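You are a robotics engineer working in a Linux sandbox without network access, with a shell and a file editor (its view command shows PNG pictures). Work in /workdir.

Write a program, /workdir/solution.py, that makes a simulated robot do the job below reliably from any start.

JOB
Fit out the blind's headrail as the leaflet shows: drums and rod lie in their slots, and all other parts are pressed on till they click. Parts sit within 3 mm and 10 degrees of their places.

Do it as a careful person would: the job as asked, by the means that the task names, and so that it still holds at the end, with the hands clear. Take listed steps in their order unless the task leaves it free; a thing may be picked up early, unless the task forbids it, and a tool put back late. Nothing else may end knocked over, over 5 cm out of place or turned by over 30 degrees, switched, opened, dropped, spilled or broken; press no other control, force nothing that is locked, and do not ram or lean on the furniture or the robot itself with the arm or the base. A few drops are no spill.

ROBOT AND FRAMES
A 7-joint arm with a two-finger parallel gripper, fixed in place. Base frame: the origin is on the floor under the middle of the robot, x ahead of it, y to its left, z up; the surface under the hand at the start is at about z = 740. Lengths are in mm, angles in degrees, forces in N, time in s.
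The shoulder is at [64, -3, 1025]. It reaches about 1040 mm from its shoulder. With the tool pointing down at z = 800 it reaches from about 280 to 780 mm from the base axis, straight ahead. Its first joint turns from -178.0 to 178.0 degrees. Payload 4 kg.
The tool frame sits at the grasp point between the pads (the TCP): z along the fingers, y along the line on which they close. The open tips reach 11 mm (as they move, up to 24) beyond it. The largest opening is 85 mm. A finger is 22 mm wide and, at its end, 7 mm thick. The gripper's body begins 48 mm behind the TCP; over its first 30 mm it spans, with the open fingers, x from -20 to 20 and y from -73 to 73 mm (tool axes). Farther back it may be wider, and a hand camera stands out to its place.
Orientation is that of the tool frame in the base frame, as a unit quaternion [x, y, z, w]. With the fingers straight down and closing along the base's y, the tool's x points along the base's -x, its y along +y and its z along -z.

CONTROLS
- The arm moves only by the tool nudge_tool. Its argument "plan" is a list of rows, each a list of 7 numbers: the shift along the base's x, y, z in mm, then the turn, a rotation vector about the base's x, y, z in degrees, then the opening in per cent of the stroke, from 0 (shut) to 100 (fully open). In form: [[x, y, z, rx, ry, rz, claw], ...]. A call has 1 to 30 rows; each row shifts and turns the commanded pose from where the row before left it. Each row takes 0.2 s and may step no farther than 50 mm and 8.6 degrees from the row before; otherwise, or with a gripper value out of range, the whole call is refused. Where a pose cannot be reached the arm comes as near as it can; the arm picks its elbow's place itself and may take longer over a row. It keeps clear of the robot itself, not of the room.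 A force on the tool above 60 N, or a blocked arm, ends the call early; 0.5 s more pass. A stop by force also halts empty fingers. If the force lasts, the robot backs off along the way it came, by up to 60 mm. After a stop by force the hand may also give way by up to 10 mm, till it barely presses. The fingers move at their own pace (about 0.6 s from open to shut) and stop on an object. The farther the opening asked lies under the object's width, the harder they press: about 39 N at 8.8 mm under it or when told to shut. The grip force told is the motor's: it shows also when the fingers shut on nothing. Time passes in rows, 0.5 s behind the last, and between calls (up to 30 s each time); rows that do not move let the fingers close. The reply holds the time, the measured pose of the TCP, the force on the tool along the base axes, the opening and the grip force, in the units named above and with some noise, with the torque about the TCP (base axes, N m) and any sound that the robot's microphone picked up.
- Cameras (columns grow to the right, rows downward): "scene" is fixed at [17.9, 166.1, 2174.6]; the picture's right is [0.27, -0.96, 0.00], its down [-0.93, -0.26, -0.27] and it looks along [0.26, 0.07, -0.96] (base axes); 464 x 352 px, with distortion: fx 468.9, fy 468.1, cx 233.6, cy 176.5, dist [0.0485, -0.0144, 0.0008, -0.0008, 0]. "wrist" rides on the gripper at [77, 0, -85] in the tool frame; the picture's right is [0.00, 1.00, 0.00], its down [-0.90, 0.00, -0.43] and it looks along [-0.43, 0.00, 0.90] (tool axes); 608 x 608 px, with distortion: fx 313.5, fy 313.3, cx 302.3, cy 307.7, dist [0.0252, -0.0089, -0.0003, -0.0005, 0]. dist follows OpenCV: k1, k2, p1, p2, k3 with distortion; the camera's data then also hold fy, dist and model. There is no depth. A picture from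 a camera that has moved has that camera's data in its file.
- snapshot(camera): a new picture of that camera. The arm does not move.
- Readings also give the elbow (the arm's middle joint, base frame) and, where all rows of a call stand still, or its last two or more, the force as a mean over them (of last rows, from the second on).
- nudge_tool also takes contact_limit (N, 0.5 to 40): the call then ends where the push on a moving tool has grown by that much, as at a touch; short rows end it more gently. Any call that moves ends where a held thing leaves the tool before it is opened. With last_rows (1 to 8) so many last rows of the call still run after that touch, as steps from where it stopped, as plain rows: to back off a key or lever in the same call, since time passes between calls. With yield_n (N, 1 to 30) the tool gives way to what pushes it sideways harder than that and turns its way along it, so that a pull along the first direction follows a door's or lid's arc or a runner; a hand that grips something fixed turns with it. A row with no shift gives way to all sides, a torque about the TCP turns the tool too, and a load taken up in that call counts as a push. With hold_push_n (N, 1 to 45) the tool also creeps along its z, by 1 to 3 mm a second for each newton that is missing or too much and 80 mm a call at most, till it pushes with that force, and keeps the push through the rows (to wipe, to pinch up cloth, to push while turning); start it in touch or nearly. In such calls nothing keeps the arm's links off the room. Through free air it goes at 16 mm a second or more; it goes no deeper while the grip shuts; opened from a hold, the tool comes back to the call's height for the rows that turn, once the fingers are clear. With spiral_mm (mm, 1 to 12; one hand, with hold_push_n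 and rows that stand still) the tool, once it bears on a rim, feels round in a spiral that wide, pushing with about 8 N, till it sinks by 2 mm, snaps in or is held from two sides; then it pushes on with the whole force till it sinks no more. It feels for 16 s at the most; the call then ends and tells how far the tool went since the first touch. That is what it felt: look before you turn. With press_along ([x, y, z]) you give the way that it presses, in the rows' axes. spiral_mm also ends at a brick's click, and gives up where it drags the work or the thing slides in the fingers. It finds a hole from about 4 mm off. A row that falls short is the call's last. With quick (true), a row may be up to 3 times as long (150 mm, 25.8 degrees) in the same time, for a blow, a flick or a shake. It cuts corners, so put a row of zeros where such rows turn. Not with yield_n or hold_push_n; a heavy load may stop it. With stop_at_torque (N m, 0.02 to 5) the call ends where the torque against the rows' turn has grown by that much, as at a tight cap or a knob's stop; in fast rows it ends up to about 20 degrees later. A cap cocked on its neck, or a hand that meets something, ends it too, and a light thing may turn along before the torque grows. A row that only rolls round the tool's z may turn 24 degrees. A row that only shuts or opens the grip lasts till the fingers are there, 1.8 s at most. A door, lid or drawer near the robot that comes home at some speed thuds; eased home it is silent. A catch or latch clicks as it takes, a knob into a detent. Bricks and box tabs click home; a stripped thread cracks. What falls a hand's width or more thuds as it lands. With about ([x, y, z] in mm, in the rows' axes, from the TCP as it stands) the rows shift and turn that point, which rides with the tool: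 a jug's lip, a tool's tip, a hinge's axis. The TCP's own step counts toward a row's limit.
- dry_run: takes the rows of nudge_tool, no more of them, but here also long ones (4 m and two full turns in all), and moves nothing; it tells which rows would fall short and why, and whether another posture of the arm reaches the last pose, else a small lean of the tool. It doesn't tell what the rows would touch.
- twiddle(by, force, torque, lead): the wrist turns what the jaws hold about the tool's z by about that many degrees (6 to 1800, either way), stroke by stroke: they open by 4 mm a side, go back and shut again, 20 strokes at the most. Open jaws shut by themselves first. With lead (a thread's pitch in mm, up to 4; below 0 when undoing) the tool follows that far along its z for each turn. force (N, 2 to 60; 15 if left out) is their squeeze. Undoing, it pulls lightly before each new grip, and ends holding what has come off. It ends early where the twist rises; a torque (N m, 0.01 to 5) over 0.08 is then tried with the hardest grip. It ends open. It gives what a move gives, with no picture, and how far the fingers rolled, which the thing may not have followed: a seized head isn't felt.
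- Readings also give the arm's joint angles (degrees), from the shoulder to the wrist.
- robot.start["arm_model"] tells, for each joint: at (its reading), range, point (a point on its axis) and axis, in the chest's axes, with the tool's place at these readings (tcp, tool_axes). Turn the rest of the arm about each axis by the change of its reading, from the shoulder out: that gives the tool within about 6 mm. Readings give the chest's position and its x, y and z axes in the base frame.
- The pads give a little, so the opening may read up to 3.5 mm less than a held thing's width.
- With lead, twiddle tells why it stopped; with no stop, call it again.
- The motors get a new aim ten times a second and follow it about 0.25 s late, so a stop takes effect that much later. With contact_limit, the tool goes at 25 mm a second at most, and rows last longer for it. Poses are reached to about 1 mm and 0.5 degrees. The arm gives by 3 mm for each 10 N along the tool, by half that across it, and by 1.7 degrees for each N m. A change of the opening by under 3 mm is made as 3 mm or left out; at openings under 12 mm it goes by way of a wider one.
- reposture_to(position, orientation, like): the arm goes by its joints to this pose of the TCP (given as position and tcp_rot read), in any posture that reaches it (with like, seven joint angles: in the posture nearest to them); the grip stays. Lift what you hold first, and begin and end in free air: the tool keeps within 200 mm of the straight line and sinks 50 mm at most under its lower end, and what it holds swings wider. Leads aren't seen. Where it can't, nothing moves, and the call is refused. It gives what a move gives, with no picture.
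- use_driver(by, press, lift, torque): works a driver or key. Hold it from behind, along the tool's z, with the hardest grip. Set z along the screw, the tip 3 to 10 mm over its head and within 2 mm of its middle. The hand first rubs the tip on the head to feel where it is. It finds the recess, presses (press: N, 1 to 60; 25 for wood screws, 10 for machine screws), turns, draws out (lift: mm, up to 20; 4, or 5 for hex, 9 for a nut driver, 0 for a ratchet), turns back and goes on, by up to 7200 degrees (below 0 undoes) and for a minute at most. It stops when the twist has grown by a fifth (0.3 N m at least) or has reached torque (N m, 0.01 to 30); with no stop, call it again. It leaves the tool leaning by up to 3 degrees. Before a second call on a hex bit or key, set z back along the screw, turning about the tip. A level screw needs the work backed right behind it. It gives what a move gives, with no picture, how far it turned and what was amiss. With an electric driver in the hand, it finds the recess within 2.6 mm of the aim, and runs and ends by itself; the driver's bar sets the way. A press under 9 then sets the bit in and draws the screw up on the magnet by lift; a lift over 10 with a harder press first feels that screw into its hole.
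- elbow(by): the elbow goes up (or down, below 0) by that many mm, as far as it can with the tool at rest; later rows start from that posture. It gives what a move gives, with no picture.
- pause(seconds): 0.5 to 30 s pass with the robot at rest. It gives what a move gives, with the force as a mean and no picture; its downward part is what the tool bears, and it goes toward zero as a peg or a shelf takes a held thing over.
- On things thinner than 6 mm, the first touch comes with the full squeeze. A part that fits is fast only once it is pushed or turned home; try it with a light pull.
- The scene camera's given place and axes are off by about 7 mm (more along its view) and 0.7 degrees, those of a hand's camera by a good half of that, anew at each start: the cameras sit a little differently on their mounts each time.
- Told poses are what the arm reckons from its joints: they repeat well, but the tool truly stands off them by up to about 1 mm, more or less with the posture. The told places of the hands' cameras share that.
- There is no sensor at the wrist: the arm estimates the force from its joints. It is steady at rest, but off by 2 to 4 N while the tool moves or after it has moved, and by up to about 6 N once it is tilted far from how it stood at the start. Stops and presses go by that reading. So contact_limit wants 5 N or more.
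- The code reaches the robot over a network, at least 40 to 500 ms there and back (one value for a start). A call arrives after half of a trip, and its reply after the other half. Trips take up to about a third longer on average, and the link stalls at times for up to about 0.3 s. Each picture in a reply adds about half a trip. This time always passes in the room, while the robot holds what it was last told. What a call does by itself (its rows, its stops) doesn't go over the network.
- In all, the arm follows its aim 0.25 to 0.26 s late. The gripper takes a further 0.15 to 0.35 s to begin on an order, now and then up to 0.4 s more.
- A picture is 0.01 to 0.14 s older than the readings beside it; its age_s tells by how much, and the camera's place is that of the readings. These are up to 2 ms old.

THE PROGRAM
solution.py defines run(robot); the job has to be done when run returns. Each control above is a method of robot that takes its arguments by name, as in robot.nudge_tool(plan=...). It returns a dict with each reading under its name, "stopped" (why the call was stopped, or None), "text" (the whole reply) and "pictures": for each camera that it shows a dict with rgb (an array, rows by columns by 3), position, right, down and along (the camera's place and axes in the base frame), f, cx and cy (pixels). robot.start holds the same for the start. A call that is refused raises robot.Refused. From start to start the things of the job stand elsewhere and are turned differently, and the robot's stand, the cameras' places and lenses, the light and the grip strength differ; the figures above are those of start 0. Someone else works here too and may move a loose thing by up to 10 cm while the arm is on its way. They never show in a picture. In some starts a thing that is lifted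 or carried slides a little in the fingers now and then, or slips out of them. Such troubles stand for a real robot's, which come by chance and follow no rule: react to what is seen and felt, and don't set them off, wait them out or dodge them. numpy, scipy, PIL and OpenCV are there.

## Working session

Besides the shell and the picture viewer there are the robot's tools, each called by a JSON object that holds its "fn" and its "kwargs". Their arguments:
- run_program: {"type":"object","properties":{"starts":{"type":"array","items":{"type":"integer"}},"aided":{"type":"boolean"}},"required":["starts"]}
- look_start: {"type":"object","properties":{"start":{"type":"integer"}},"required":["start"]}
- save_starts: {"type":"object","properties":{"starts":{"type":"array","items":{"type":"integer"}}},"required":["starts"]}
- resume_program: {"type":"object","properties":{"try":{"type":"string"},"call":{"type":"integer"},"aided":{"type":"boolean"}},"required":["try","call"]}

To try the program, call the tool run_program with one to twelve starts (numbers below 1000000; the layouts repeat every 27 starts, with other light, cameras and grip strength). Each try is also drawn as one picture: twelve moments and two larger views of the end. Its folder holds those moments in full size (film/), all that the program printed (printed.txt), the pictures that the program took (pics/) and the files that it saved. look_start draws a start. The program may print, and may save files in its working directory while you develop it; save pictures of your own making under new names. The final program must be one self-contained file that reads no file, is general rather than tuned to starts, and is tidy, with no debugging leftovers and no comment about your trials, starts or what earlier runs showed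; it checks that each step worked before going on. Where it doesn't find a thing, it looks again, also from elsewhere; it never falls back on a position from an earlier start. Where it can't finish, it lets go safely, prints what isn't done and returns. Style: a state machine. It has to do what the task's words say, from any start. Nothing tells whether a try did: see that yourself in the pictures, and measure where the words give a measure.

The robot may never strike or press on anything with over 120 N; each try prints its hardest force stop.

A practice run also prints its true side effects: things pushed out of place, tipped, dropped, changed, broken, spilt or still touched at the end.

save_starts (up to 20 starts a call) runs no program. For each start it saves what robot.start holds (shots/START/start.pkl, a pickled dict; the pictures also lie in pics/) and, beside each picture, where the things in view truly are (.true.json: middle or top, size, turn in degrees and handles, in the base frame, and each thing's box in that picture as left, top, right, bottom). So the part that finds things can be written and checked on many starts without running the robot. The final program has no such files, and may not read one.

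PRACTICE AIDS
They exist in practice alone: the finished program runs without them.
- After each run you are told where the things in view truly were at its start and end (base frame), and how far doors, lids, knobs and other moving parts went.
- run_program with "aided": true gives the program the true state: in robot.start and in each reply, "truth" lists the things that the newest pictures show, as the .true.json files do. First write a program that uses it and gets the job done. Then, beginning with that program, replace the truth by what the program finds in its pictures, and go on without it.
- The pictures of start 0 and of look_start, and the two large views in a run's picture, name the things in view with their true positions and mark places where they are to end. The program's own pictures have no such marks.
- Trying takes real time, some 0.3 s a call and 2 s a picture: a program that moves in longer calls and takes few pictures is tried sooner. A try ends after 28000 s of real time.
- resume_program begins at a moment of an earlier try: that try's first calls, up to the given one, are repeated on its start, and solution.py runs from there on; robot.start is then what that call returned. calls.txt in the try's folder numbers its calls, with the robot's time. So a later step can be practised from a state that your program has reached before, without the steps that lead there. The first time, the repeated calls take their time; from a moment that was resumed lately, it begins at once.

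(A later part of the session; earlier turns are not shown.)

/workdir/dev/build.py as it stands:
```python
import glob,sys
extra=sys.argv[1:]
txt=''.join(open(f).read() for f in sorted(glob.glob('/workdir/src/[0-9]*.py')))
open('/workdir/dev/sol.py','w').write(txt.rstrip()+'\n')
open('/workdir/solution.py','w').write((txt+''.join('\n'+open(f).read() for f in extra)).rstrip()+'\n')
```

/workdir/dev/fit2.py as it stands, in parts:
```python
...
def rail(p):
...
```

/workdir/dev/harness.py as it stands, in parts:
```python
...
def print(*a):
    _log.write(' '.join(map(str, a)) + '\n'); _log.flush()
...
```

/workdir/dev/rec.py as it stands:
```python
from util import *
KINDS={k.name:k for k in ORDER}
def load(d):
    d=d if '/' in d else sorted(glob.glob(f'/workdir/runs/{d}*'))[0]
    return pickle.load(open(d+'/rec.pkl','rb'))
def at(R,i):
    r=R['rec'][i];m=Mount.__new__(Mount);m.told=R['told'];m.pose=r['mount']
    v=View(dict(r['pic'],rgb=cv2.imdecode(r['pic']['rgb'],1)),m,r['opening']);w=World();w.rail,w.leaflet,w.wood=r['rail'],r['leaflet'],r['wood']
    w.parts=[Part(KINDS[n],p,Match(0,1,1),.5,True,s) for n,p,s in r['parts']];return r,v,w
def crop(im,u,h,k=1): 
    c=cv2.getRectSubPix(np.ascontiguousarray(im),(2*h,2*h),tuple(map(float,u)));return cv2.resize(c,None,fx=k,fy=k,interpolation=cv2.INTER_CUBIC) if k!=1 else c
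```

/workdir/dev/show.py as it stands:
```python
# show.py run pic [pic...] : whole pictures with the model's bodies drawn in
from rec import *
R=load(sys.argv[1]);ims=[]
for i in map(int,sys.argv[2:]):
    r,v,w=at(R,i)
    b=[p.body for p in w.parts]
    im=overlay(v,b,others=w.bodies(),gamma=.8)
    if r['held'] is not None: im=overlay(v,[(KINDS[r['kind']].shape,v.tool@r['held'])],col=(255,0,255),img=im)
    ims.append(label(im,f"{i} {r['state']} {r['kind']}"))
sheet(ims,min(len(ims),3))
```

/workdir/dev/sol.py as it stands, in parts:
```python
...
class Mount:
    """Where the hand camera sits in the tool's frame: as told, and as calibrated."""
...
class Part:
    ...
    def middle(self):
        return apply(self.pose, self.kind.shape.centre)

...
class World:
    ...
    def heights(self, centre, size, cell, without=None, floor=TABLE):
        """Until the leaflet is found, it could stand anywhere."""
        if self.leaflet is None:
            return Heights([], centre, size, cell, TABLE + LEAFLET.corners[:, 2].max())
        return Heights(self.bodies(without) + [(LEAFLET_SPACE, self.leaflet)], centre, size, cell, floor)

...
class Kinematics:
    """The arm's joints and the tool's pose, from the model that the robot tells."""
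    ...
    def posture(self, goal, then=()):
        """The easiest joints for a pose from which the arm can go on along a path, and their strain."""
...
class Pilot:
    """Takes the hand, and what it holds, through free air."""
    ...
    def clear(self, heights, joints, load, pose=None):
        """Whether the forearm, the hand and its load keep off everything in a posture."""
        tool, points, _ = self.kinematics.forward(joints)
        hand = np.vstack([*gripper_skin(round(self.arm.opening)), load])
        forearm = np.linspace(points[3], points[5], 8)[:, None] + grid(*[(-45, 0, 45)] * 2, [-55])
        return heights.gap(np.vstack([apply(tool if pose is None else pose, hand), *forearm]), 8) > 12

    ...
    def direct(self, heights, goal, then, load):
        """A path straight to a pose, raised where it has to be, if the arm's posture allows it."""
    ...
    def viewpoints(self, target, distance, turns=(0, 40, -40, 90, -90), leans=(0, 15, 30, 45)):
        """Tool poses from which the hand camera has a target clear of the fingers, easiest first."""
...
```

```bash
cd /workdir && python3 dev/build.py && cat dev/util.py | head -30 && cat > dev/t23.py <<'E'
from rec import *
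import sys
R=load(sys.argv[1]);i=int(sys.argv[2]);r,v,w=at(R,i)
kin=Kinematics(R['start'])
print(w.rail[:3,3], np.degrees(np.arctan2(w.rail[1,0],w.rail[0,0])))
for p in w.parts: print(p.kind.name,p.middle.round(),p.seat)
class A: pass
a=A();a.kinematics=kin;a.mount=Mount.__new__(Mount);a.mount.pose=r['mount'];a.opening=r['opening'];a.aim=v.tool
a.joints=kin.posture(v.tool)[0];print(a.joints)
pl=Pilot(a,w)
H=w.heights(np.zeros(3),2400,4,floor=pl.FLOOR)
for p in w.parts:
    if p.kind.name==sys.argv[3] and not p.seat:
        print(p.middle)
        for d in (185,245,325):
            vs=list(pl.viewpoints(p.middle,d))
            print(d,len(vs),[ (pl.direct(H,g,(),pl.NOTHING) is not None, pl.clear(H,kin.posture(g)[0],pl.NOTHING)) for g in vs][:6])
E
cd dev; python3 t23.py 017_start2 15 'drum cradle'; python3 t23.py 017_start3 56 'tilt gear'
```

```text
import sys,json,pickle,glob,os,time
sys.path.insert(0,'/workdir/dev')
from sol import *
import sol
np.set_printoptions(precision=2,suppress=True,linewidth=160)
def loadpic(path):
    p=json.load(open(path.replace('.png','.json')));p['rgb']=cv2.imread(path)[:,:,::-1].copy();return p
def start(n): return pickle.load(open(f'/workdir/shots/{n}/start.pkl','rb'))
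def tool0(s):
    m=s['arm_model'];T=np.eye(4);a=np.array(m['tool_axes']);return frame(np.add(m['tcp'],s['chest position']),a[2],a[0])
def overlay(view,bodies,k=1,col=(0,255,0),img=None,others=(),gamma=1):
    o=img if img is not None else cv2.resize((255*(view.rgb[:,:,::-1]/255)**gamma).astype(np.uint8),None,fx=k,fy=k,interpolation=cv2.INTER_CUBIC)
    for sh,T in bodies:
        e=Edges(view,sh,T,others)
        if len(e):
            for u in (e.place(T)[1]+.5)*k-.5: cv2.circle(o,tuple(int(round(a*8)) for a in u),5 if k<2 else 8,col,-1,cv2.LINE_AA,3)
    return o
def sheet(ims,cols,path='/workdir/tmp/a.png'):
    h=max(i.shape[0] for i in ims);w=max(i.shape[1] for i in ims)
    ims=[cv2.copyMakeBorder(i,0,h-i.shape[0],0,w-i.shape[1],0) for i in ims]
    while len(ims)%cols: ims.append(np.zeros_like(ims[0]))
    cv2.imwrite(path,np.vstack([np.hstack(ims[i:i+cols]) for i in range(0,len(ims),cols)]))
def label(im,t,at=(4,16),col=(0,255,255),s=.5):
    im=np.ascontiguousarray(im);cv2.putText(im,str(t),at,0,s,(0,0,0),3);cv2.putText(im,str(t),at,0,s,col,1);return im
SETS=sorted(glob.glob('/workdir/runs/00[78]_start*'),key=lambda d:int(d.split('start')[1]))
def dataset(d):
    D=pickle.load(open(d+'/data.pkl','rb'));m=Mount.__new__(Mount);m.told=D['told'];m.pose=D['mount']
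    D['views']=[View(p,m,o) for p,t,o in D['log']];D['truth']=[t for p,t,o in D['log']];D['n']=int(d.split('start')[1]);return D
def topdown(v,T,x0,x1,y0,y1,z,k=2):
    P=grid(np.arange(y1,y0,-1/k),np.arange(x0,x1,1/k),[z])[:,[1,0,2]].reshape(len(np.arange(y1,y0,-1/k)),-1,3)
[495.37 -79.94 739.27] -89.95184725027653
tilt rod [601. -79. 752.] None
drum clip [536. 247. 752.] None
drum clip [294. 212. 752.] None
ladder drum [430.  -6. 754.] None
drum cradle [385. 225. 755.] None
valance hook [ 382. -196.  750.] None
valance hook [ 283. -300.  750.] None
ladder drum [ 373. -287.  754.] None
ladder drum [ 314. -170.  754.] None
drum cradle [283. -73. 755.] None
end brace [ 429. -360.  747.] None
end brace [ 364. -451.  747.] None
valance hook [ 545. -310.  750.] None
cord lock [ 659. -358.  756.] None
tilt gear [625. 320. 755.] None
drum clip [588. 406. 752.] None
drum cradle [495.  75. 773.] (-155, 0, 18)
[ 8.54 39.26  0.   92.48 -1.55 58.41 -7.03]
[384.56 225.05 755.04]
185 8 [(True, np.True_), (True, np.True_), (True, np.True_), (True, np.True_), (True, np.True_), (True, np.True_)]
245 7 [(True, np.True_), (True, np.True_), (True, np.True_), (True, np.True_), (True, np.True_), (True, np.True_)]
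325 6 [(True, np.True_), (True, np.True_), (True, np.True_), (True, np.True_), (True, np.True_), (True, np.True_)]
[282.89 -73.47 755.05]
185 0 []
245 0 []
325 0 []
[ 269.36 -444.72  739.26] 179.9917415296572
tilt rod [ 269. -553.  771.] None
drum clip [ 609. -483.  752.] None
drum clip [ 563. -395.  752.] None
end brace [ 427. -282.  747.] None
drum clip [ 530. -586.  752.] None
end brace [ 125. -287.  747.] None
valance hook [ 204. -382.  750.] None
ladder drum [ 349. -395.  754.] None
ladder drum [  91. -382.  754.] None
cord lock [-116. -433.  756.] None
valance hook [ -16. -565.  750.] None
drum cradle [ 424. -445.  772.] (-155, 0, 18)
drum cradle [ 269. -445.  772.] (0, 0, 18)
valance hook [ -29. -408.  751.] None
ladder drum [ -95. -348.  754.] None
drum cradle [ 114. -445.  772.] (155, 0, 18)
tilt gear [ 193. -176.  763.] None
tilt gear [ 322. -280.  755.] None
[ -24.98   36.53    0.    109.89   34.63   53.21 -141.07]
[ 193.26 -175.71  763.  ]
185 0 []
245 0 []
325 0 []
[ 322.22 -279.55  754.95]
185 7 [(True, np.True_), (True, np.True_), (True, np.True_), (True, np.True_), (True, np.True_), (True, np.True_)]
245 7 [(True, np.True_), (True, np.True_), (True, np.True_), (True, np.True_), (True, np.True_), (True, np.True_)]
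325 5 [(True, np.True_), (True, np.True_), (True, np.True_), (True, np.True_), (True, np.True_)]
```

```bash
cd /workdir/dev && python3 show.py 017_start3 55 56 && cat ../src/40_parts.py
```

```text
# --------------------------------------------------------------------------- finding the parts

@dataclass(eq=False)
class Kind:
    """A kind of part."""
    name: str
    shape: Shape
    colour: tuple               # some tints, see likeness()
    seats: list                 # where its origin belongs, in the rail's frame
    reversible: bool = True     # it may be turned by half a turn about its z
    pressed: bool = True        # it clicks home
    leeway: float = 96          # a greater turn in the fingers could not be told by sight

    @property
    def symmetries(self):
        return [np.eye(4), turn(Z * 180)][:1 + self.reversible]

    def weight_centre(self):
        volumes = [ConvexHull(piece.reshape(-1, 3)).volume for piece in self.shape.pieces]
        return np.average([piece.mean((0, 1)) for piece in self.shape.pieces], 0, volumes)

    def ups(self):
        """Its own axes that point up when it rests on a level top."""
        hull, ups = ConvexHull(self.shape.corners), []
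        for plane in hull.equations:
            if all(angle_between(-plane[:3], up) > 2 for up in ups):
                foot = hull.points[hull.points @ plane[:3] + plane[3] > -0.01]
                flat = self.resting(-plane[:3])
                outline = cv2.convexHull(apply(flat, foot)[:, :2].astype(np.float32))
                if cv2.pointPolygonTest(outline, apply(flat, self.weight_centre)[:2], True) > 1.2:
                    ups.append(-plane[:3])
        return ups

    def distinct_ups(self):
        return [up for k, up in enumerate(self.ups) if not self.reversible
                or all(angle_between(up * [-1, -1, 1], other) > 2 for other in self.ups[:k])]

    def resting(self, up):
        """Its pose with this axis up, its middle over the origin and its underside at z = 0."""
        pose = inv(frame(np.zeros(3), up, X if abs(up[0]) < 0.9 else Z))
        middle = apply(pose, self.shape.centre)
        return shift(-middle[:2], -apply(pose, self.shape.corners)[:, 2].min()) @ pose


GREY = ((-.33, -.25, .28, .34, -.023, .045, .033, -.038, .029),
        (-.55, -.23, .26, .34, -.038, .046, .043, -.036, .030))
RED = ((-.30, .60, .10, .34, -.090, .111, .103, .038, .080),)
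YELLOW = ((.07, -.12, -.11, .35, -.030, .029, .058, -.026, .048),)
BLUE = ((-.46, -.52, .67, .46, -.026, .109, -.009, -.065, .046),)
GREEN = ((-.10, -.63, -.10, .35, .015, .080, .080, .034, .040),)
ORANGE = ((-.32, .21, -.68, .47, -.094, .037, .228, -.102, .153),)
WOOD = ((-.47, .00, .01, .31, -.026, .034, .064, -.042, .040),
        (-.02, -.02, .04, .16, -.031, .032, .042, -.039, .033))
FIXTURES = ((.28, -.21, .20, .27, -.018, .033, .040, -.031, .032),
            (.00, -.05, -.06, .34, -.035, .035, .042, -.046, .052))
COLOURS = [RED, BLUE, GREEN, ORANGE, YELLOW, GREY]

CRADLE = Kind('drum cradle', cradle_shape(), GREY, [(x, 0, RAIL_FLOOR) for x in DRUM_SEATS])
GEAR = Kind('tilt gear', gear_shape(), GREY, [(GEAR_SEAT, 0, RAIL_FLOOR)], reversible=False)
LOCK = Kind('cord lock', lock_shape(), RED, [(LOCK_SEAT, 0, RAIL_FLOOR)])
DRUM = Kind('ladder drum', drum_shape(), YELLOW, [(x, 0, RAIL_FLOOR + 8.2) for x in DRUM_SEATS],
            pressed=False, leeway=20)
ROD = Kind('tilt rod', Shape([box(-217, 217, -2.95, 2.95, 0, 5.9)], 3), GREY, [(-12.5, 0, RAIL_FLOOR + 18.5)],
           pressed=False, leeway=24)
CLIP = Kind('drum clip', clip_shape(), BLUE, [(x, 0, RAIL_FLOOR + 17.3) for x in DRUM_SEATS])
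BRACE = Kind('end brace', brace_shape(), GREEN, [(x, 0, RAIL_FLOOR) for x in BRACE_SEATS])
HOOK = Kind('valance hook', hook_shape(), ORANGE, [(x, -27.1, RAIL_TOP - 18) for x in HOOK_SEATS],
            reversible=False)
ORDER = [CRADLE, GEAR, LOCK, DRUM, ROD, CLIP, BRACE, HOOK]
SMALL = [kind for kind in ORDER if kind is not ROD]

ON_TABLE = (5, 5, 0.05, 0.01, 0.01, 15)     # how freely a part may be shifted and turned in a fit
AS_GRIPPED = (1, 0.3, 0.4, 0.3, 0.4, 0.3)
SLID = (3, 0.3, 3, 0.3, 6, 0.3)


@dataclass
class Match:
    """How well a picture bears out a part: a merit to compare, and two shares of at most 1."""
    merit: float
    edges: float
    colour: float
    shading: float = 0.0

    @property
    def good(self):
        return self.edges > 0.45 and self.colour > 0.15


@dataclass(eq=False)
class Part:
    kind: Kind
    pose: np.ndarray
    match: Match = None
    clarity: float = 0.0        # 1 if it was seen in full from 200 mm
    examined: bool = False      # all ways that it could lie were compared from near by
    seat: tuple = None          # the seat that it was put in

    @property
    def body(self):
        return self.kind.shape, self.pose

    @property
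    def middle(self):
        return apply(self.pose, self.kind.shape.centre)

    @property
    def up(self):
        return self.pose[2, :3]


def likeness(image, tints):
    """The log likelihood of each pixel under the best of some tints. A pixel holds log brightness,
    red over green and blue over green, relative to the table; a tint is the mean of these and the
    lower triangle of their spread."""
    values = []
    for tint in tints:
        spread = np.zeros((3, 3))
        spread[np.tril_indices(3)] = tint[3:]
        whiten = np.c_[inv(spread), -inv(spread) @ tint[:3]]
        distance = cv2.transform(cv2.transform(image, whiten) ** 2, np.ones((1, 3)))
        values.append(-4.5 * np.log1p(distance / 6) - np.float32(np.log(spread.diagonal()).sum()))
    return np.max(values, axis=0)


def disc(size):
    return cv2.getStructuringElement(cv2.MORPH_ELLIPSE, (2 * int(size / 2) + 1,) * 2)


class Evidence:
    """What a view tells of parts. Its odds run from -1 to 1 for each colour and pixel."""

    def __init__(self, view, wood, hidden, fixtures):
        self.view, self.hidden = view, hidden
        mix = np.array([[1 / 3] * 3, [1, -1, 0], [0, -1, 1]])
        image = cv2.transform(view.logarithm, np.c_[mix, -mix @ wood])
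        ground = likeness(image, WOOD) + 1
        ground = np.where(fixtures, np.maximum(ground, likeness(image, FIXTURES)), ground)
        odds = [likeness(image, colour) - ground for colour in COLOURS]
        rival = np.maximum(np.max(odds, axis=0) - 2, 0)
        self.odds = {colour: np.clip((own - rival) / 2, -1, 1) * ~hidden for colour, own in zip(COLOURS, odds)}

    def scale(self, point):
        """Pixels per mm at a point."""
        return self.view.focal[0] / max(self.view.local(point)[2], 20)

    def clarity(self, part):
        """How near and how fully the view would show a part: 1 for all of it from 200 mm."""
        view = self.view
        points = apply(part.pose, part.kind.shape.surface[0][::20])
        column, row = view.project(points[view.frames(points)]).round().astype(int).T
        share = (~self.hidden[row, column]).sum() / len(points)
        return share ** 2 * 200 / norm(part.middle - view.eye)

    def blobs(self, colour, explained):
        """The middles of the patches in a colour that nothing explains and that could be parts."""
        mask = ((self.odds[colour] > 0.2) & ~explained).astype(np.uint8)
        mask = cv2.morphologyEx(cv2.morphologyEx(mask, cv2.MORPH_OPEN, np.ones((2, 2))), cv2.MORPH_CLOSE, disc(5))
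        widest = 70 * self.view.focal[0] / max(self.view.eye[2] - TABLE - 30, 100)
        vast = cv2.boxFilter(mask.astype(np.float32), -1, (int(widest),) * 2) > 0.9
        mask[cv2.dilate(vast.astype(np.uint8), np.ones((int(1.15 * widest),) * 2)) > 0] = 0
        _, _, stats, middles = cv2.connectedComponentsWithStats(mask)
        areas = [area / self.scale(self.view.at_height(middle, TABLE + 15)) ** 2
                 for area, middle in zip(stats[1:, cv2.CC_STAT_AREA], middles[1:])]
        return [middles[k + 1] for k in np.argsort(areas)[::-1] if areas[k] > 130]

    def stands_out(self, part, explained):
        """Whether a part's colour ends at its outline."""
        around = self.view.cover([part.body], 9) & ~self.view.cover([part.body], 4) & ~explained
        return (self.odds[part.kind.colour][around] > 0.2).sum() < 0.3 * around.sum()

    def guesses(self, kind, pixel, turns, height, odds):
        """The part in each of these orientations, slid to where its outline fits the colours and
        its edges fit the picture's best: pairs of a score and a pose, best first."""
        view, shape = self.view, kind.shape
        scale = self.scale(view.at_height(pixel, height + 12))
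        zoom = min(1.0, 0.7 / scale)
        half = int(1.4 * shape.radius * scale * zoom) + 2
        warp = np.c_[np.eye(2), 2 * half / zoom - pixel + 0.5 / zoom - 0.5]
        size = (int(round((4 * half + 1) / zoom)),) * 2
        window = np.dstack([cv2.warpAffine(image, warp, size) for image in (odds, self.grain)])
        window = cv2.resize(window, (4 * half + 1,) * 2, interpolation=cv2.INTER_AREA)
        window = cv2.GaussianBlur(window, (0, 0), 0.7)
        found = []
        for pose in turns:
            middle = apply(pose, shape.centre)
            spot = view.at_height(pixel, height + middle[2])
            pose = shift(spot - middle) @ pose
            outline = np.zeros((2 * half + 1,) * 2, np.float32)
            for piece in shape.pieces:
                corners = (view.project(apply(pose, piece.reshape(-1, 3))) - pixel) * zoom + half
                cv2.fillConvexPoly(outline, cv2.convexHull((corners * 8).round().astype(np.int32)), 1, shift=3)
            stencil = outline[..., None] * np.float32([0.25 / (scale * zoom) ** 2, 0, 0, 0])
            _, pixels, normals, length = Edges(view, shape, pose, behind_hand=False).place(pose)
            column, row = np.clip(((pixels - pixel) * zoom + half).round().astype(int), 0, 2 * half).T
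            across = np.c_[np.zeros(len(row)), np.ones(len(row)), normals ** 2 @ [1, -1], 2 * normals.prod(1)]
            np.add.at(stencil, (row, column), across * (length * shape.step / scale)[:, None])
            _, score, _, place = cv2.minMaxLoc(cv2.matchTemplate(window, stencil, cv2.TM_CCORR))
            moved = view.at_height(pixel + np.subtract(place, half) / zoom, spot[2])
            found.append((score, shift(moved - spot) @ pose))
        return sorted(found, key=lambda guess: -guess[0])

    def grain(self):
        """How much the picture speaks for an edge, and for its direction at the doubled angle."""
        dx, dy = (cv2.Sobel(self.view.tone, cv2.CV_32F, *order, scale=1 / 8) for order in ((1, 0), (0, 1)))
        energy = (dx * dx + dy * dy).sum(2) + 0.02 ** 2
        return np.dstack([0.4 * (1 - 0.02 ** 2 / energy) - 0.2, (dx * dx - dy * dy).sum(2) / energy,
                          2 * (dx * dy).sum(2) / energy]).astype(np.float32)

    def judge(self, part, odds, others):
        """How well a part's edges, colour and shading match the picture."""
        view, (shape, pose) = self.view, part.body
        edges = Edges(view, shape, pose, others)
        points, normals = apply(pose, shape.surface[0]), shape.surface[1] @ pose[:3, :3].T
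        facing = (unit(view.eye - points) * normals).sum(1)
        seen = facing > 0.05
        seen[seen] = view.shows(points[seen], [part.body, *others, *view.hand])
        if seen.sum() < 20 or not len(edges):
            return Match(0, 0, 0)
        pixels = view.project(points[seen])[None]
        area = facing[seen] * shape.step ** 2
        colour = read(odds, pixels)[0] @ area
        length = edges.place(pose)[3] * shape.step / self.scale(part.middle)
        support = edges.support(pose)
        ways, light = shape.daylight
        sky = np.maximum(ways @ pose[2, :3], 0) @ light[:, seen]
        tone, weight = read(view.tone, pixels)[0].mean(1), np.sqrt(area)
        model = np.c_[np.ones(len(sky)), sky / 10, normals[seen, :2]] * weight[:, None]
        gains = np.linalg.solve(model.T @ model + np.diag([0, 1e-3, 0.05, 0.05]) * area.sum(),
                                model.T @ (tone * weight))
        unexplained = ((tone * weight - model @ gains) ** 2).sum() / area.sum()
        shading = np.sign(gains[1]) * np.log((np.cov(tone, aweights=area, bias=True) + 1e-4) / (unexplained + 1e-4))
        merit = (support - 0.35) @ length + 0.25 * colour + 0.2 * area.sum() * shading
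        return Match(merit, support @ length / length.sum(), colour / area.sum(), shading)

    def refine(self, part, others, spread=ON_TABLE, axes=None, odds=None):
        """The part fitted to the edges near where it is thought to be."""
        reaches = np.maximum(np.array([3, 2, 1, 0]) * min(self.scale(part.middle), 2.5), 1.5)
        part = Part(part.kind, fit([self.view], *part.body, spread, axes, others, reaches)[0])
        part.match = self.judge(part, self.odds[part.kind.colour] if odds is None else odds, others)
        return part

    def fitness(self, part, slides):
        """For each of many shifts of a part: how well its edges and its colour fit the picture."""
        view, (shape, pose) = self.view, part.body
        edges = Edges(view, shape, pose)
        points, normals = apply(pose, shape.surface[0][::6]), shape.surface[1][::6] @ pose[:3, :3].T
        facing = (unit(view.eye - points) * normals).sum(1)
        seen = facing > 0.1
        seen[seen] = view.shows(points[seen], [part.body])
        if not len(edges) or not seen.any():
            return np.full(len(slides), -np.inf)
        world, _, across, length = edges.place(pose)
        weights = np.c_[np.ones(len(world)), across ** 2 @ [1, -1], 2 * across.prod(1)] * length[:, None]
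        grain = (read(self.grain, view.project(world + slides[:, None])) * weights).sum((1, 2))
        colour = read(self.odds[part.kind.colour], view.project(points[seen] + slides[:, None])) @ facing[seen]
        return grain / self.scale(part.middle) + 0.6 * shape.step * colour

    def held_part(self, part, others):
        """A part in the fingers, searched for how it may have slid and turned between the pads."""
        view, tool = self.view, self.view.tool
        slides = apply(turn(Y * -32), grid(span(-14, 14, 0.6), [0], span(-12, 20, 2.7))) @ tool[:3, :3].T
        pivot, guesses = tool @ shift(0, 0, tip_depth(view.opening) - 10), []
        angles = np.r_[-96:-24:6, -24:25:4, 30:97:6]
        for angle in angles[abs(angles) <= part.kind.leeway]:
            pose = pivot @ turn(Y * angle) @ inv(pivot) @ part.pose
            score = self.fitness(Part(part.kind, pose), slides)
            guesses += [(score[k] - 0.2 * abs(angle), shift(slides[k]) @ pose) for k in np.argsort(score)[-4:]]
        unmoved = self.refine(part, others, AS_GRIPPED, tool)
        poses = [unmoved.pose]
        for _, pose in sorted(guesses, key=lambda guess: -guess[0]):
            if len(poses) < 14 and all(norm(difference(pose, other)) > 4.5 for other in poses):
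                poses.append(pose)
        size = (view.cover([unmoved.body]) & ~self.hidden).sum() + 1

        def score(seen):
            colour = self.odds[part.kind.colour][view.cover([seen.body])].sum() / size
            change = difference(part.pose, seen.pose)
            surprise = 0 if seen is unmoved else 0.04 + 0.001 * norm(change[3:])
            return seen.match.edges + 0.6 * colour - surprise - 0.004 * norm(seen.middle - part.middle)

        return max([unmoved] + [self.refine(Part(part.kind, pose), others, SLID, tool) for pose in poses], key=score)

    def identify(self, colour, pixel, others, explained):
        """The resting part that explains a blob best."""
        odds = np.where(explained, np.minimum(self.odds[colour], 0), self.odds[colour])
        guesses = []
        for kind in (kind for kind in SMALL if kind.colour is colour):
            for up in kind.distinct_ups:
                circle = 180 if kind.reversible and abs(up[2]) > 0.99 else 360
                turns = [turn(Z * yaw) @ kind.resting(up) for yaw in np.arange(0, circle, 10)]
                kept = []
                for score, pose in self.guesses(kind, pixel, turns, TABLE, odds):
                    if len(kept) < circle / 90 and all(norm(difference(pose, k)[3:]) > 25 for k in kept):
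                        kept.append(pose)
                        guesses.append((score, len(kept) == 1, Part(kind, pose)))
        guesses.sort(key=lambda guess: -guess[0])
        return max((self.refine(part, others, odds=odds) for rank, (_, first, part) in enumerate(guesses)
                    if rank < 8 or first and rank < 24),
                   key=lambda part: part.match.merit)
```

View /workdir/tmp/a.png

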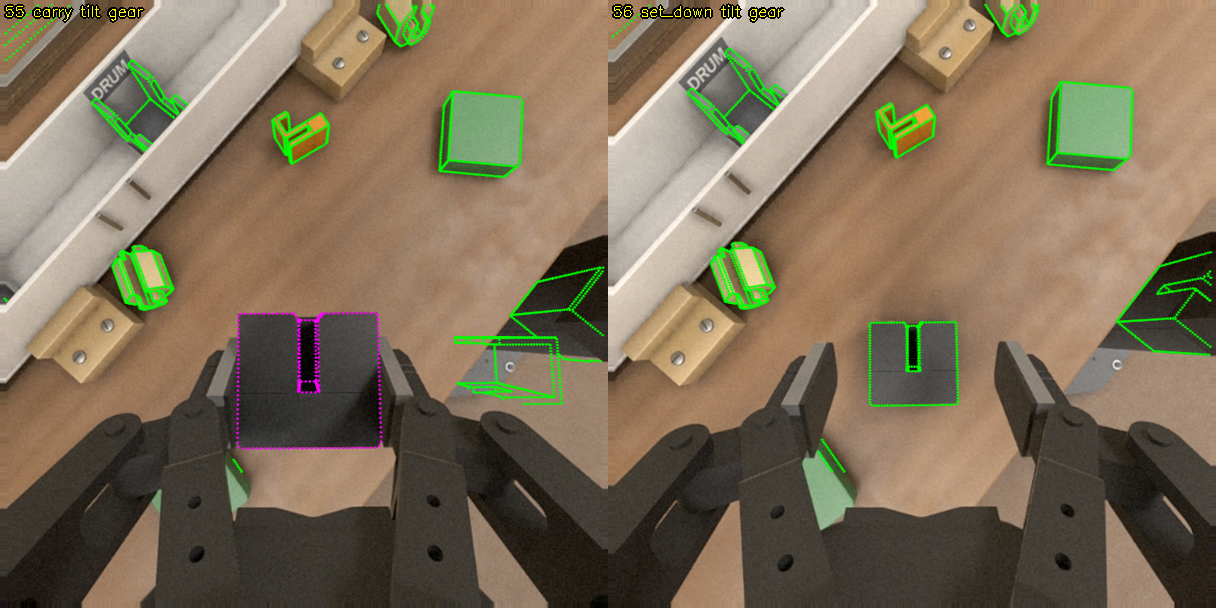

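```bash
cd /workdir && ls -la --time-style=full-iso runs/017_start*/{solution.py,rec.pkl} runs/016*/{solution.py,rec.pkl} | cut -c30-; cat > dev/t24.py <<'E'
from util import *
P=[]
for d in sorted(glob.glob('/workdir/shots/*')):
    f=glob.glob(d+'/pics/*scene.true.json')
    if not f: continue
    T=json.load(open(f[0]));T=T if isinstance(T,list) else T.get('things',T)
    if d.endswith('/0'): print(T[:3])
    break
E
cd dev; python3 t24.py; cat ../src/10_shapes.py
```

```text
1137 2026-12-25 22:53:10.154883745 +0000 runs/016_start0/rec.pkl
9249 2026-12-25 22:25:28.843834755 +0000 runs/016_start0/solution.py
5859 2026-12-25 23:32:08.806969221 +0000 runs/017_start1/rec.pkl
3741 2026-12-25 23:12:42.689614345 +0000 runs/017_start1/solution.py
0743 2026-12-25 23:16:17.718934460 +0000 runs/017_start2/rec.pkl
3741 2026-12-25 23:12:43.095917360 +0000 runs/017_start2/solution.py
3589 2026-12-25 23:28:31.210961268 +0000 runs/017_start3/rec.pkl
3741 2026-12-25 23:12:35.494083554 +0000 runs/017_start3/solution.py
[{'name': 'ladder drum', 'centre': [387.0, 103.0, 753.0], 'size': [38.0, 27.0, 27.0], 'yaw': -54.0, 'tilt': 0, 'foot_top_z': [740.0, 767.0], 'box': [277, 194, 291, 206]}, {'name': 'ladder drum', 'centre': [517.0, 130.0, 753.0], 'size': [38.0, 27.0, 27.0], 'yaw': -147.0, 'tilt': 0, 'foot_top_z': [740.0, 767.0], 'box': [280, 154, 290, 167]}, {'name': 'ladder drum', 'centre': [738.0, 304.0, 753.0], 'size': [38.0, 27.0, 27.0], 'yaw': 81.0, 'tilt': 0, 'foot_top_z': [740.0, 767.0], 'box': [243, 82, 255, 93]}]

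# -------------------------------------------------------------------------------------- shapes

def prism(profile, low, high, axis=0):
    """A convex profile drawn out along an axis, as its two rings of corners."""
    profile = np.array(profile, float)
    return np.array([np.insert(profile, axis, end, axis=1) for end in (low, high)])


def box(x0, x1, y0, y1, z0, z1):
    return prism([(y0, z0), (y1, z0), (y1, z1), (y0, z1)], x0, x1)


def ring(radius, a=0.0, b=0.0, sides=8):
    """A regular polygon whose sides lie at this distance from the point (a, b)."""
    angles = (np.arange(sides) + 0.5) * 2 * np.pi / sides
    return np.c_[np.cos(angles), np.sin(angles)] * radius / np.cos(np.pi / sides) + [a, b]


def mirrored(pieces, axis):
    return list(pieces) + [piece * (1 - 2 * np.eye(3)[axis]) for piece in pieces]


def sides_of(loop):
    return list(zip(loop, np.roll(loop, -1, axis=0)))


class Shape:
    """A union of convex prisms. Marks are painted outlines; trim is round and has another colour."""

    def __init__(self, pieces, step=1.5, marks=(), trim=()):
        self.body, self.trim, self.marks, self.step = pieces, list(trim), marks, step
        self.pieces = self.body + self.trim
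        self.corners = np.vstack([piece.reshape(-1, 3) for piece in self.pieces])
        self.centre = (self.corners.min(0) + self.corners.max(0)) / 2
        self.radius = norm(self.corners - self.centre, axis=1).max()

    def planes(self):
        return [np.unique(ConvexHull(piece.reshape(-1, 3)).equations.round(5), axis=0)
                for piece in self.pieces]

    def sample(self, segments):
        points, ways = [np.empty((0, 3))], [np.empty((0, 3))]
        for a, b in segments:
            length = norm(b - a)
            if length > 1.5:
                count = max(1, int(length / self.step))
                points.append(a + np.outer((np.arange(count) + 0.5) / count, b - a))
                ways.append(np.tile((b - a) / length, (count, 1)))
        return np.vstack(points), np.vstack(ways)

    def edges(self):
        """Points along the creases and marks, and the edges' directions there."""
        points, ways = self.sample([segment for a, b in self.body
                                    for segment in sides_of(a) + sides_of(b) + list(zip(a, b))])
        u = unit(np.cross(ways, [0.3, 0.5, 0.81]))
        v = np.cross(ways, u)
        filled = np.mean([self.contains(points + 0.2 * (np.cos(a) * u + np.sin(a) * v))
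                          for a in np.arange(24) * np.pi / 12 + 0.01], axis=0)
        crease = (abs(filled - 0.5) > 0.07) & (filled < 0.9)
        painted, along = self.sample([side for mark in self.marks for side in sides_of(mark)])
        return np.vstack([points[crease], painted]), np.vstack([ways[crease], along])

    def skin(self, step):
        """Points all over the pieces' faces, about a step apart."""
        points = []
        for a, b in self.pieces:
            middle = a.mean(0)
            rims = [np.vstack([np.linspace(p, q, int(norm(q - p) / step) + 2)[:-1] for p, q in
                               sides_of(middle + (a - middle) * scale)])
                    for scale in 1 - np.arange(0, 1, step / norm(a - middle, axis=1).max())]
            way = b[0] - a[0]
            points += [rims[0] + way * t for t in span(0, 1, step / norm(way))]
            points += [rim + way * t for rim in rims[1:] for t in (0, 1)]
        return np.vstack(points)

    def surface(self):
        """Points spread evenly over the outside, and the outward normals there."""
        points, normals = [], []
        for piece, planes in zip(self.pieces, self.planes):
            for plane in planes:
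                face = frame(-plane[:3] * plane[3], plane[:3], np.array([0.99, 0.1, 0.1]))
                flat = apply(inv(face), piece.reshape(-1, 3))
                spots = apply(face, grid(*[np.arange(flat[:, k].min() + 0.5, flat[:, k].max(), self.step)
                                           for k in (0, 1)], [0]))
                spots = spots[(spots @ planes[:, :3].T + planes[:, 3]).max(1, initial=-1) < 0.01]
                spots = spots[~self.contains(spots + 0.1 * plane[:3])]
                points.append(spots)
                normals.append(np.tile(plane[:3], (len(spots), 1)))
        return np.vstack(points), np.vstack(normals)

    def daylight(self):
        """Directions all round, and how much light each point of the surface gets from each."""
        points, normals = self.surface
        ways = unit(np.array([w for w in grid(*[(-1, -0.4, 0.4, 1)] * 3) if abs(w).max() == 1]))
        return ways, np.array([np.maximum(normals @ way, 0) * ~self.hides(points, 1e4 * way) for way in ways])

    def contains(self, points):
        return np.any([(points @ p[:, :3].T + p[:, 3]).max(1) < 0 for p in self.planes], axis=0)

    def hides(self, points, eye):
        """Which points the shape hides from an eye, all in the shape's frame."""
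        length = norm(eye - points, axis=1)
        ways = (eye - points) / length[:, None]
        hidden = np.zeros(len(points), bool)
        near = norm(np.cross(self.centre - points, ways), axis=1) < self.radius
        points, ways, length = points[near], ways[near], length[near]
        for planes in self.planes if near.any() else ():
            rate = planes[:, :3] @ ways.T
            rate[abs(rate) < 1e-9] = 1e-9
            reach = -(planes[:, :3] @ points.T + planes[:, 3:] + 0.02) / rate
            enter = np.where(rate < 0, reach, 0).max(0)
            hidden[near] |= enter + 0.02 < np.where(rate > 0, reach, length).min(0)
        return hidden


def cradle_shape():
    horn = prism([(8.2, 14.4), (24.35, 14.4), (24.35, 30.1), (9.5, 30.1), (8.2, 28)], 13.55, 17)
    wall = [box(13.55, 17, -24.35, 24.35, 3.6, 14.4)] + mirrored([horn], 1)
    return Shape([box(-17, 17, -24.35, 24.35, 0, 3.6)] + mirrored(wall, 0))


def gear_shape():
    foot = [(-23.2, 0), (23.2, 0), (24.5, 1.2), (24.5, 18.7), (-24.5, 18.7), (-24.5, 1.2)]
    cheek = [(3.5, 18.7), (24.5, 18.7), (24.5, 46), (5.05, 46), (3.5, 44)]
    return Shape([prism(foot, -14.95, 14.95), box(-14.95, -10.3, -3.5, 3.5, 18.7, 44.8)]
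                 + mirrored([prism(cheek, -14.95, 14.95)], 1))


def lock_shape():
    return Shape([box(-15.9, 15.9, -24.35, 24.35, 0, 29.9)]
                 + mirrored([box(-15.9, 15.9, 12.8, 24.35, 29.9, 45.7)], 1),
                 trim=mirrored([prism(ring(4, 8, 38.2), -12.8, 12.8, 1)], 0))


def drum_shape():
    def slotted(r, low, high):
        flat = max(r * np.tan(np.pi / 8), 3.6)
        half = np.add([(3.5, -r), (flat, -r), (r, -flat), (r, flat), (flat, r), (3.5, r)], (0, 13.5))
        return mirrored([prism(half, low, high)], 1) + [box(low, high, -3.5, 3.5, 13.5 - r, 10.4)]
    return Shape(slotted(13.5, -12.5, 12.5) + mirrored(slotted(7.5, 12.5, 19), 0))


def clip_shape():
    leg = [(15.3, 0), (16.8, 0), (16.8, 18.25), (13.95, 18.25), (13.95, 1.8)]
    return Shape([box(-11.9, 11.9, -16.8, 16.8, 18.25, 21), box(-11.9, 11.9, -5.9, 5.9, 21, 32.65)]
                 + mirrored([prism(leg, -11.9, 11.9)], 1))


def brace_shape():
    plate = [(-22.7, 0), (22.7, 0), (24.8, 1.9), (24.8, 47.55), (-24.8, 47.55), (-24.8, 1.9)]
    return Shape([prism(plate, -6.9, 6.9)])


def hook_shape():
    leg = [(2.95, 0), (4.9, 0), (4.9, 18), (1.8, 18), (1.8, 1.45)]
    return Shape([box(-9.9, 9.9, -4.9, 4.9, 18, 29.7), box(-9.9, 9.9, -17.95, -4.9, 0, 2.9),
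                  box(-9.9, 9.9, -17.95, -15.1, 2.9, 10.75)] + mirrored([prism(leg, -9.9, 9.9)], 1))


RAIL_END, RAIL_INSIDE, RAIL_OUTSIDE, RAIL_FLOOR, RAIL_TOP = 280, 25.8, 28.4, 18, 56.8
DRUM_SEATS, GEAR_SEAT, LOCK_SEAT = (-155, 0, 155), -222, 223.5
BRACE_SEATS, HOOK_SEATS = (-269, 269), (-195, -50, 195)
ROD_STORE = (0, 107, 16)        # where the rod lies when it is on its rests


def rail_shape():
    """The rail with its ribs and labels, in its holders."""
    pieces = [box(-RAIL_END, RAIL_END, -RAIL_OUTSIDE, RAIL_OUTSIDE, 15, RAIL_FLOOR)]
    pieces += mirrored([box(-RAIL_END, RAIL_END, RAIL_INSIDE, RAIL_OUTSIDE, RAIL_FLOOR, RAIL_TOP)], 1)
    holder = [box(105, 155, -65, 65, 0, 15)] + mirrored([box(105, 155, RAIL_OUTSIDE, 40, 15, 26)], 1)
    pieces += mirrored(holder, 0)
    labels = []
    for seats, half, label in ((DRUM_SEATS, 17, 17), ((GEAR_SEAT,), 15, 15),
                               ((LOCK_SEAT,), 16, 15.5), (BRACE_SEATS, 7, None)):
        for x in seats:
            rib = box(half + 0.4, half + 3, -12, 12, RAIL_FLOOR, RAIL_FLOOR + 7)
            pieces += [piece + X * x for piece in mirrored([rib], 0)]
            if label:
                labels.append(np.array([(x + side * label, RAIL_INSIDE - 0.1, z) for side, z
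                                        in ((-1, 41), (1, 41), (1, 53.8), (-1, 53.8))]))
    rib = box(11.4, 13.2, -RAIL_OUTSIDE - 2.5, -RAIL_OUTSIDE, 38, RAIL_TOP)
    pieces += [piece + X * x for x in HOOK_SEATS for piece in mirrored([rib], 0)]
    return Shape(pieces, 3.5, labels)


RAIL = rail_shape()
RESTS = Shape(mirrored([box(142, 158, 90, 130, 0, 16)], 0) + [box(-142, 142, 118, 130, 0, 8)], 3.5)
LEAFLET = Shape([prism([(0, 0), (150, 263), (300, 0)], -211, 211)], 8)
LEAFLET_SPACE = Shape([prism([(-12, 0), (138, 275), (310, 275), (310, 0)], -222, 222)])


# ------------------------------------------------------------------------------------- gripper

def tip_depth(opening):
    """How far the finger tips stand beyond the TCP."""
    return np.sqrt(57.5 ** 2 - (opening / 2 - 5.7) ** 2) - 33.6


def pad_pieces(opening):
    tip = tip_depth(opening)
    face = np.add([(-11, -37.4), (11, -37.4), (11, -3.4), (8, 0), (-8, 0), (-11, -3.4)], (0, tip))
    return mirrored([prism(face, opening / 2, opening / 2 + 6.8, 1)], 1)


def finger_pieces(opening):
    at = (opening / 2, tip_depth(opening))
    back = np.add([(6.8, -7), (12.5, -13), (14, -21), (6.8, -21)], at)
    knuckle = np.add([(6.8, -20), (14, -20), (30, -46), (6.8, -46)], at)
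    return pad_pieces(opening) + mirrored([prism(back, -8, 8), prism(knuckle, -11, 11)], 1)


def link_pieces(opening):
    y, tip = opening / 2, tip_depth(opening)
    inner = [(y + 1, tip - 38), (y + 14, tip - 38), (y + 14, tip - 48), (22, -84), (4, -80)]
    outer = [(y + 14, tip - 38), (y + 32, tip - 46), (63 + y / 5, -58 - y / 2), (62 + y / 5, -94), (22, -94)]
    return mirrored([prism(inner, -20, 20), prism(outer, -15, 15)], 1) + [prism(ring(38), -140, -62, 2)]


WRIST_AND_CAMERAS = Shape([prism(ring(48), -360, -140, 2), box(38, 102, -25, 25, -125, -70),
                           box(40, 95, -50, 50, -190, -135)])


@functools.lru_cache(maxsize=None)
def gripper_shape(opening):
    """The gripper in the tool's frame."""
    return Shape(finger_pieces(opening) + link_pieces(opening) + WRIST_AND_CAMERAS.pieces[:1])


@functools.lru_cache(maxsize=None)
def gripper_skin(opening):
    """Points on the fingers, and points on the rest of the hand."""
    return (Shape(finger_pieces(opening)).skin(3),
            np.vstack([Shape(link_pieces(opening)).skin(6), WRIST_AND_CAMERAS.skin(14)]))
```

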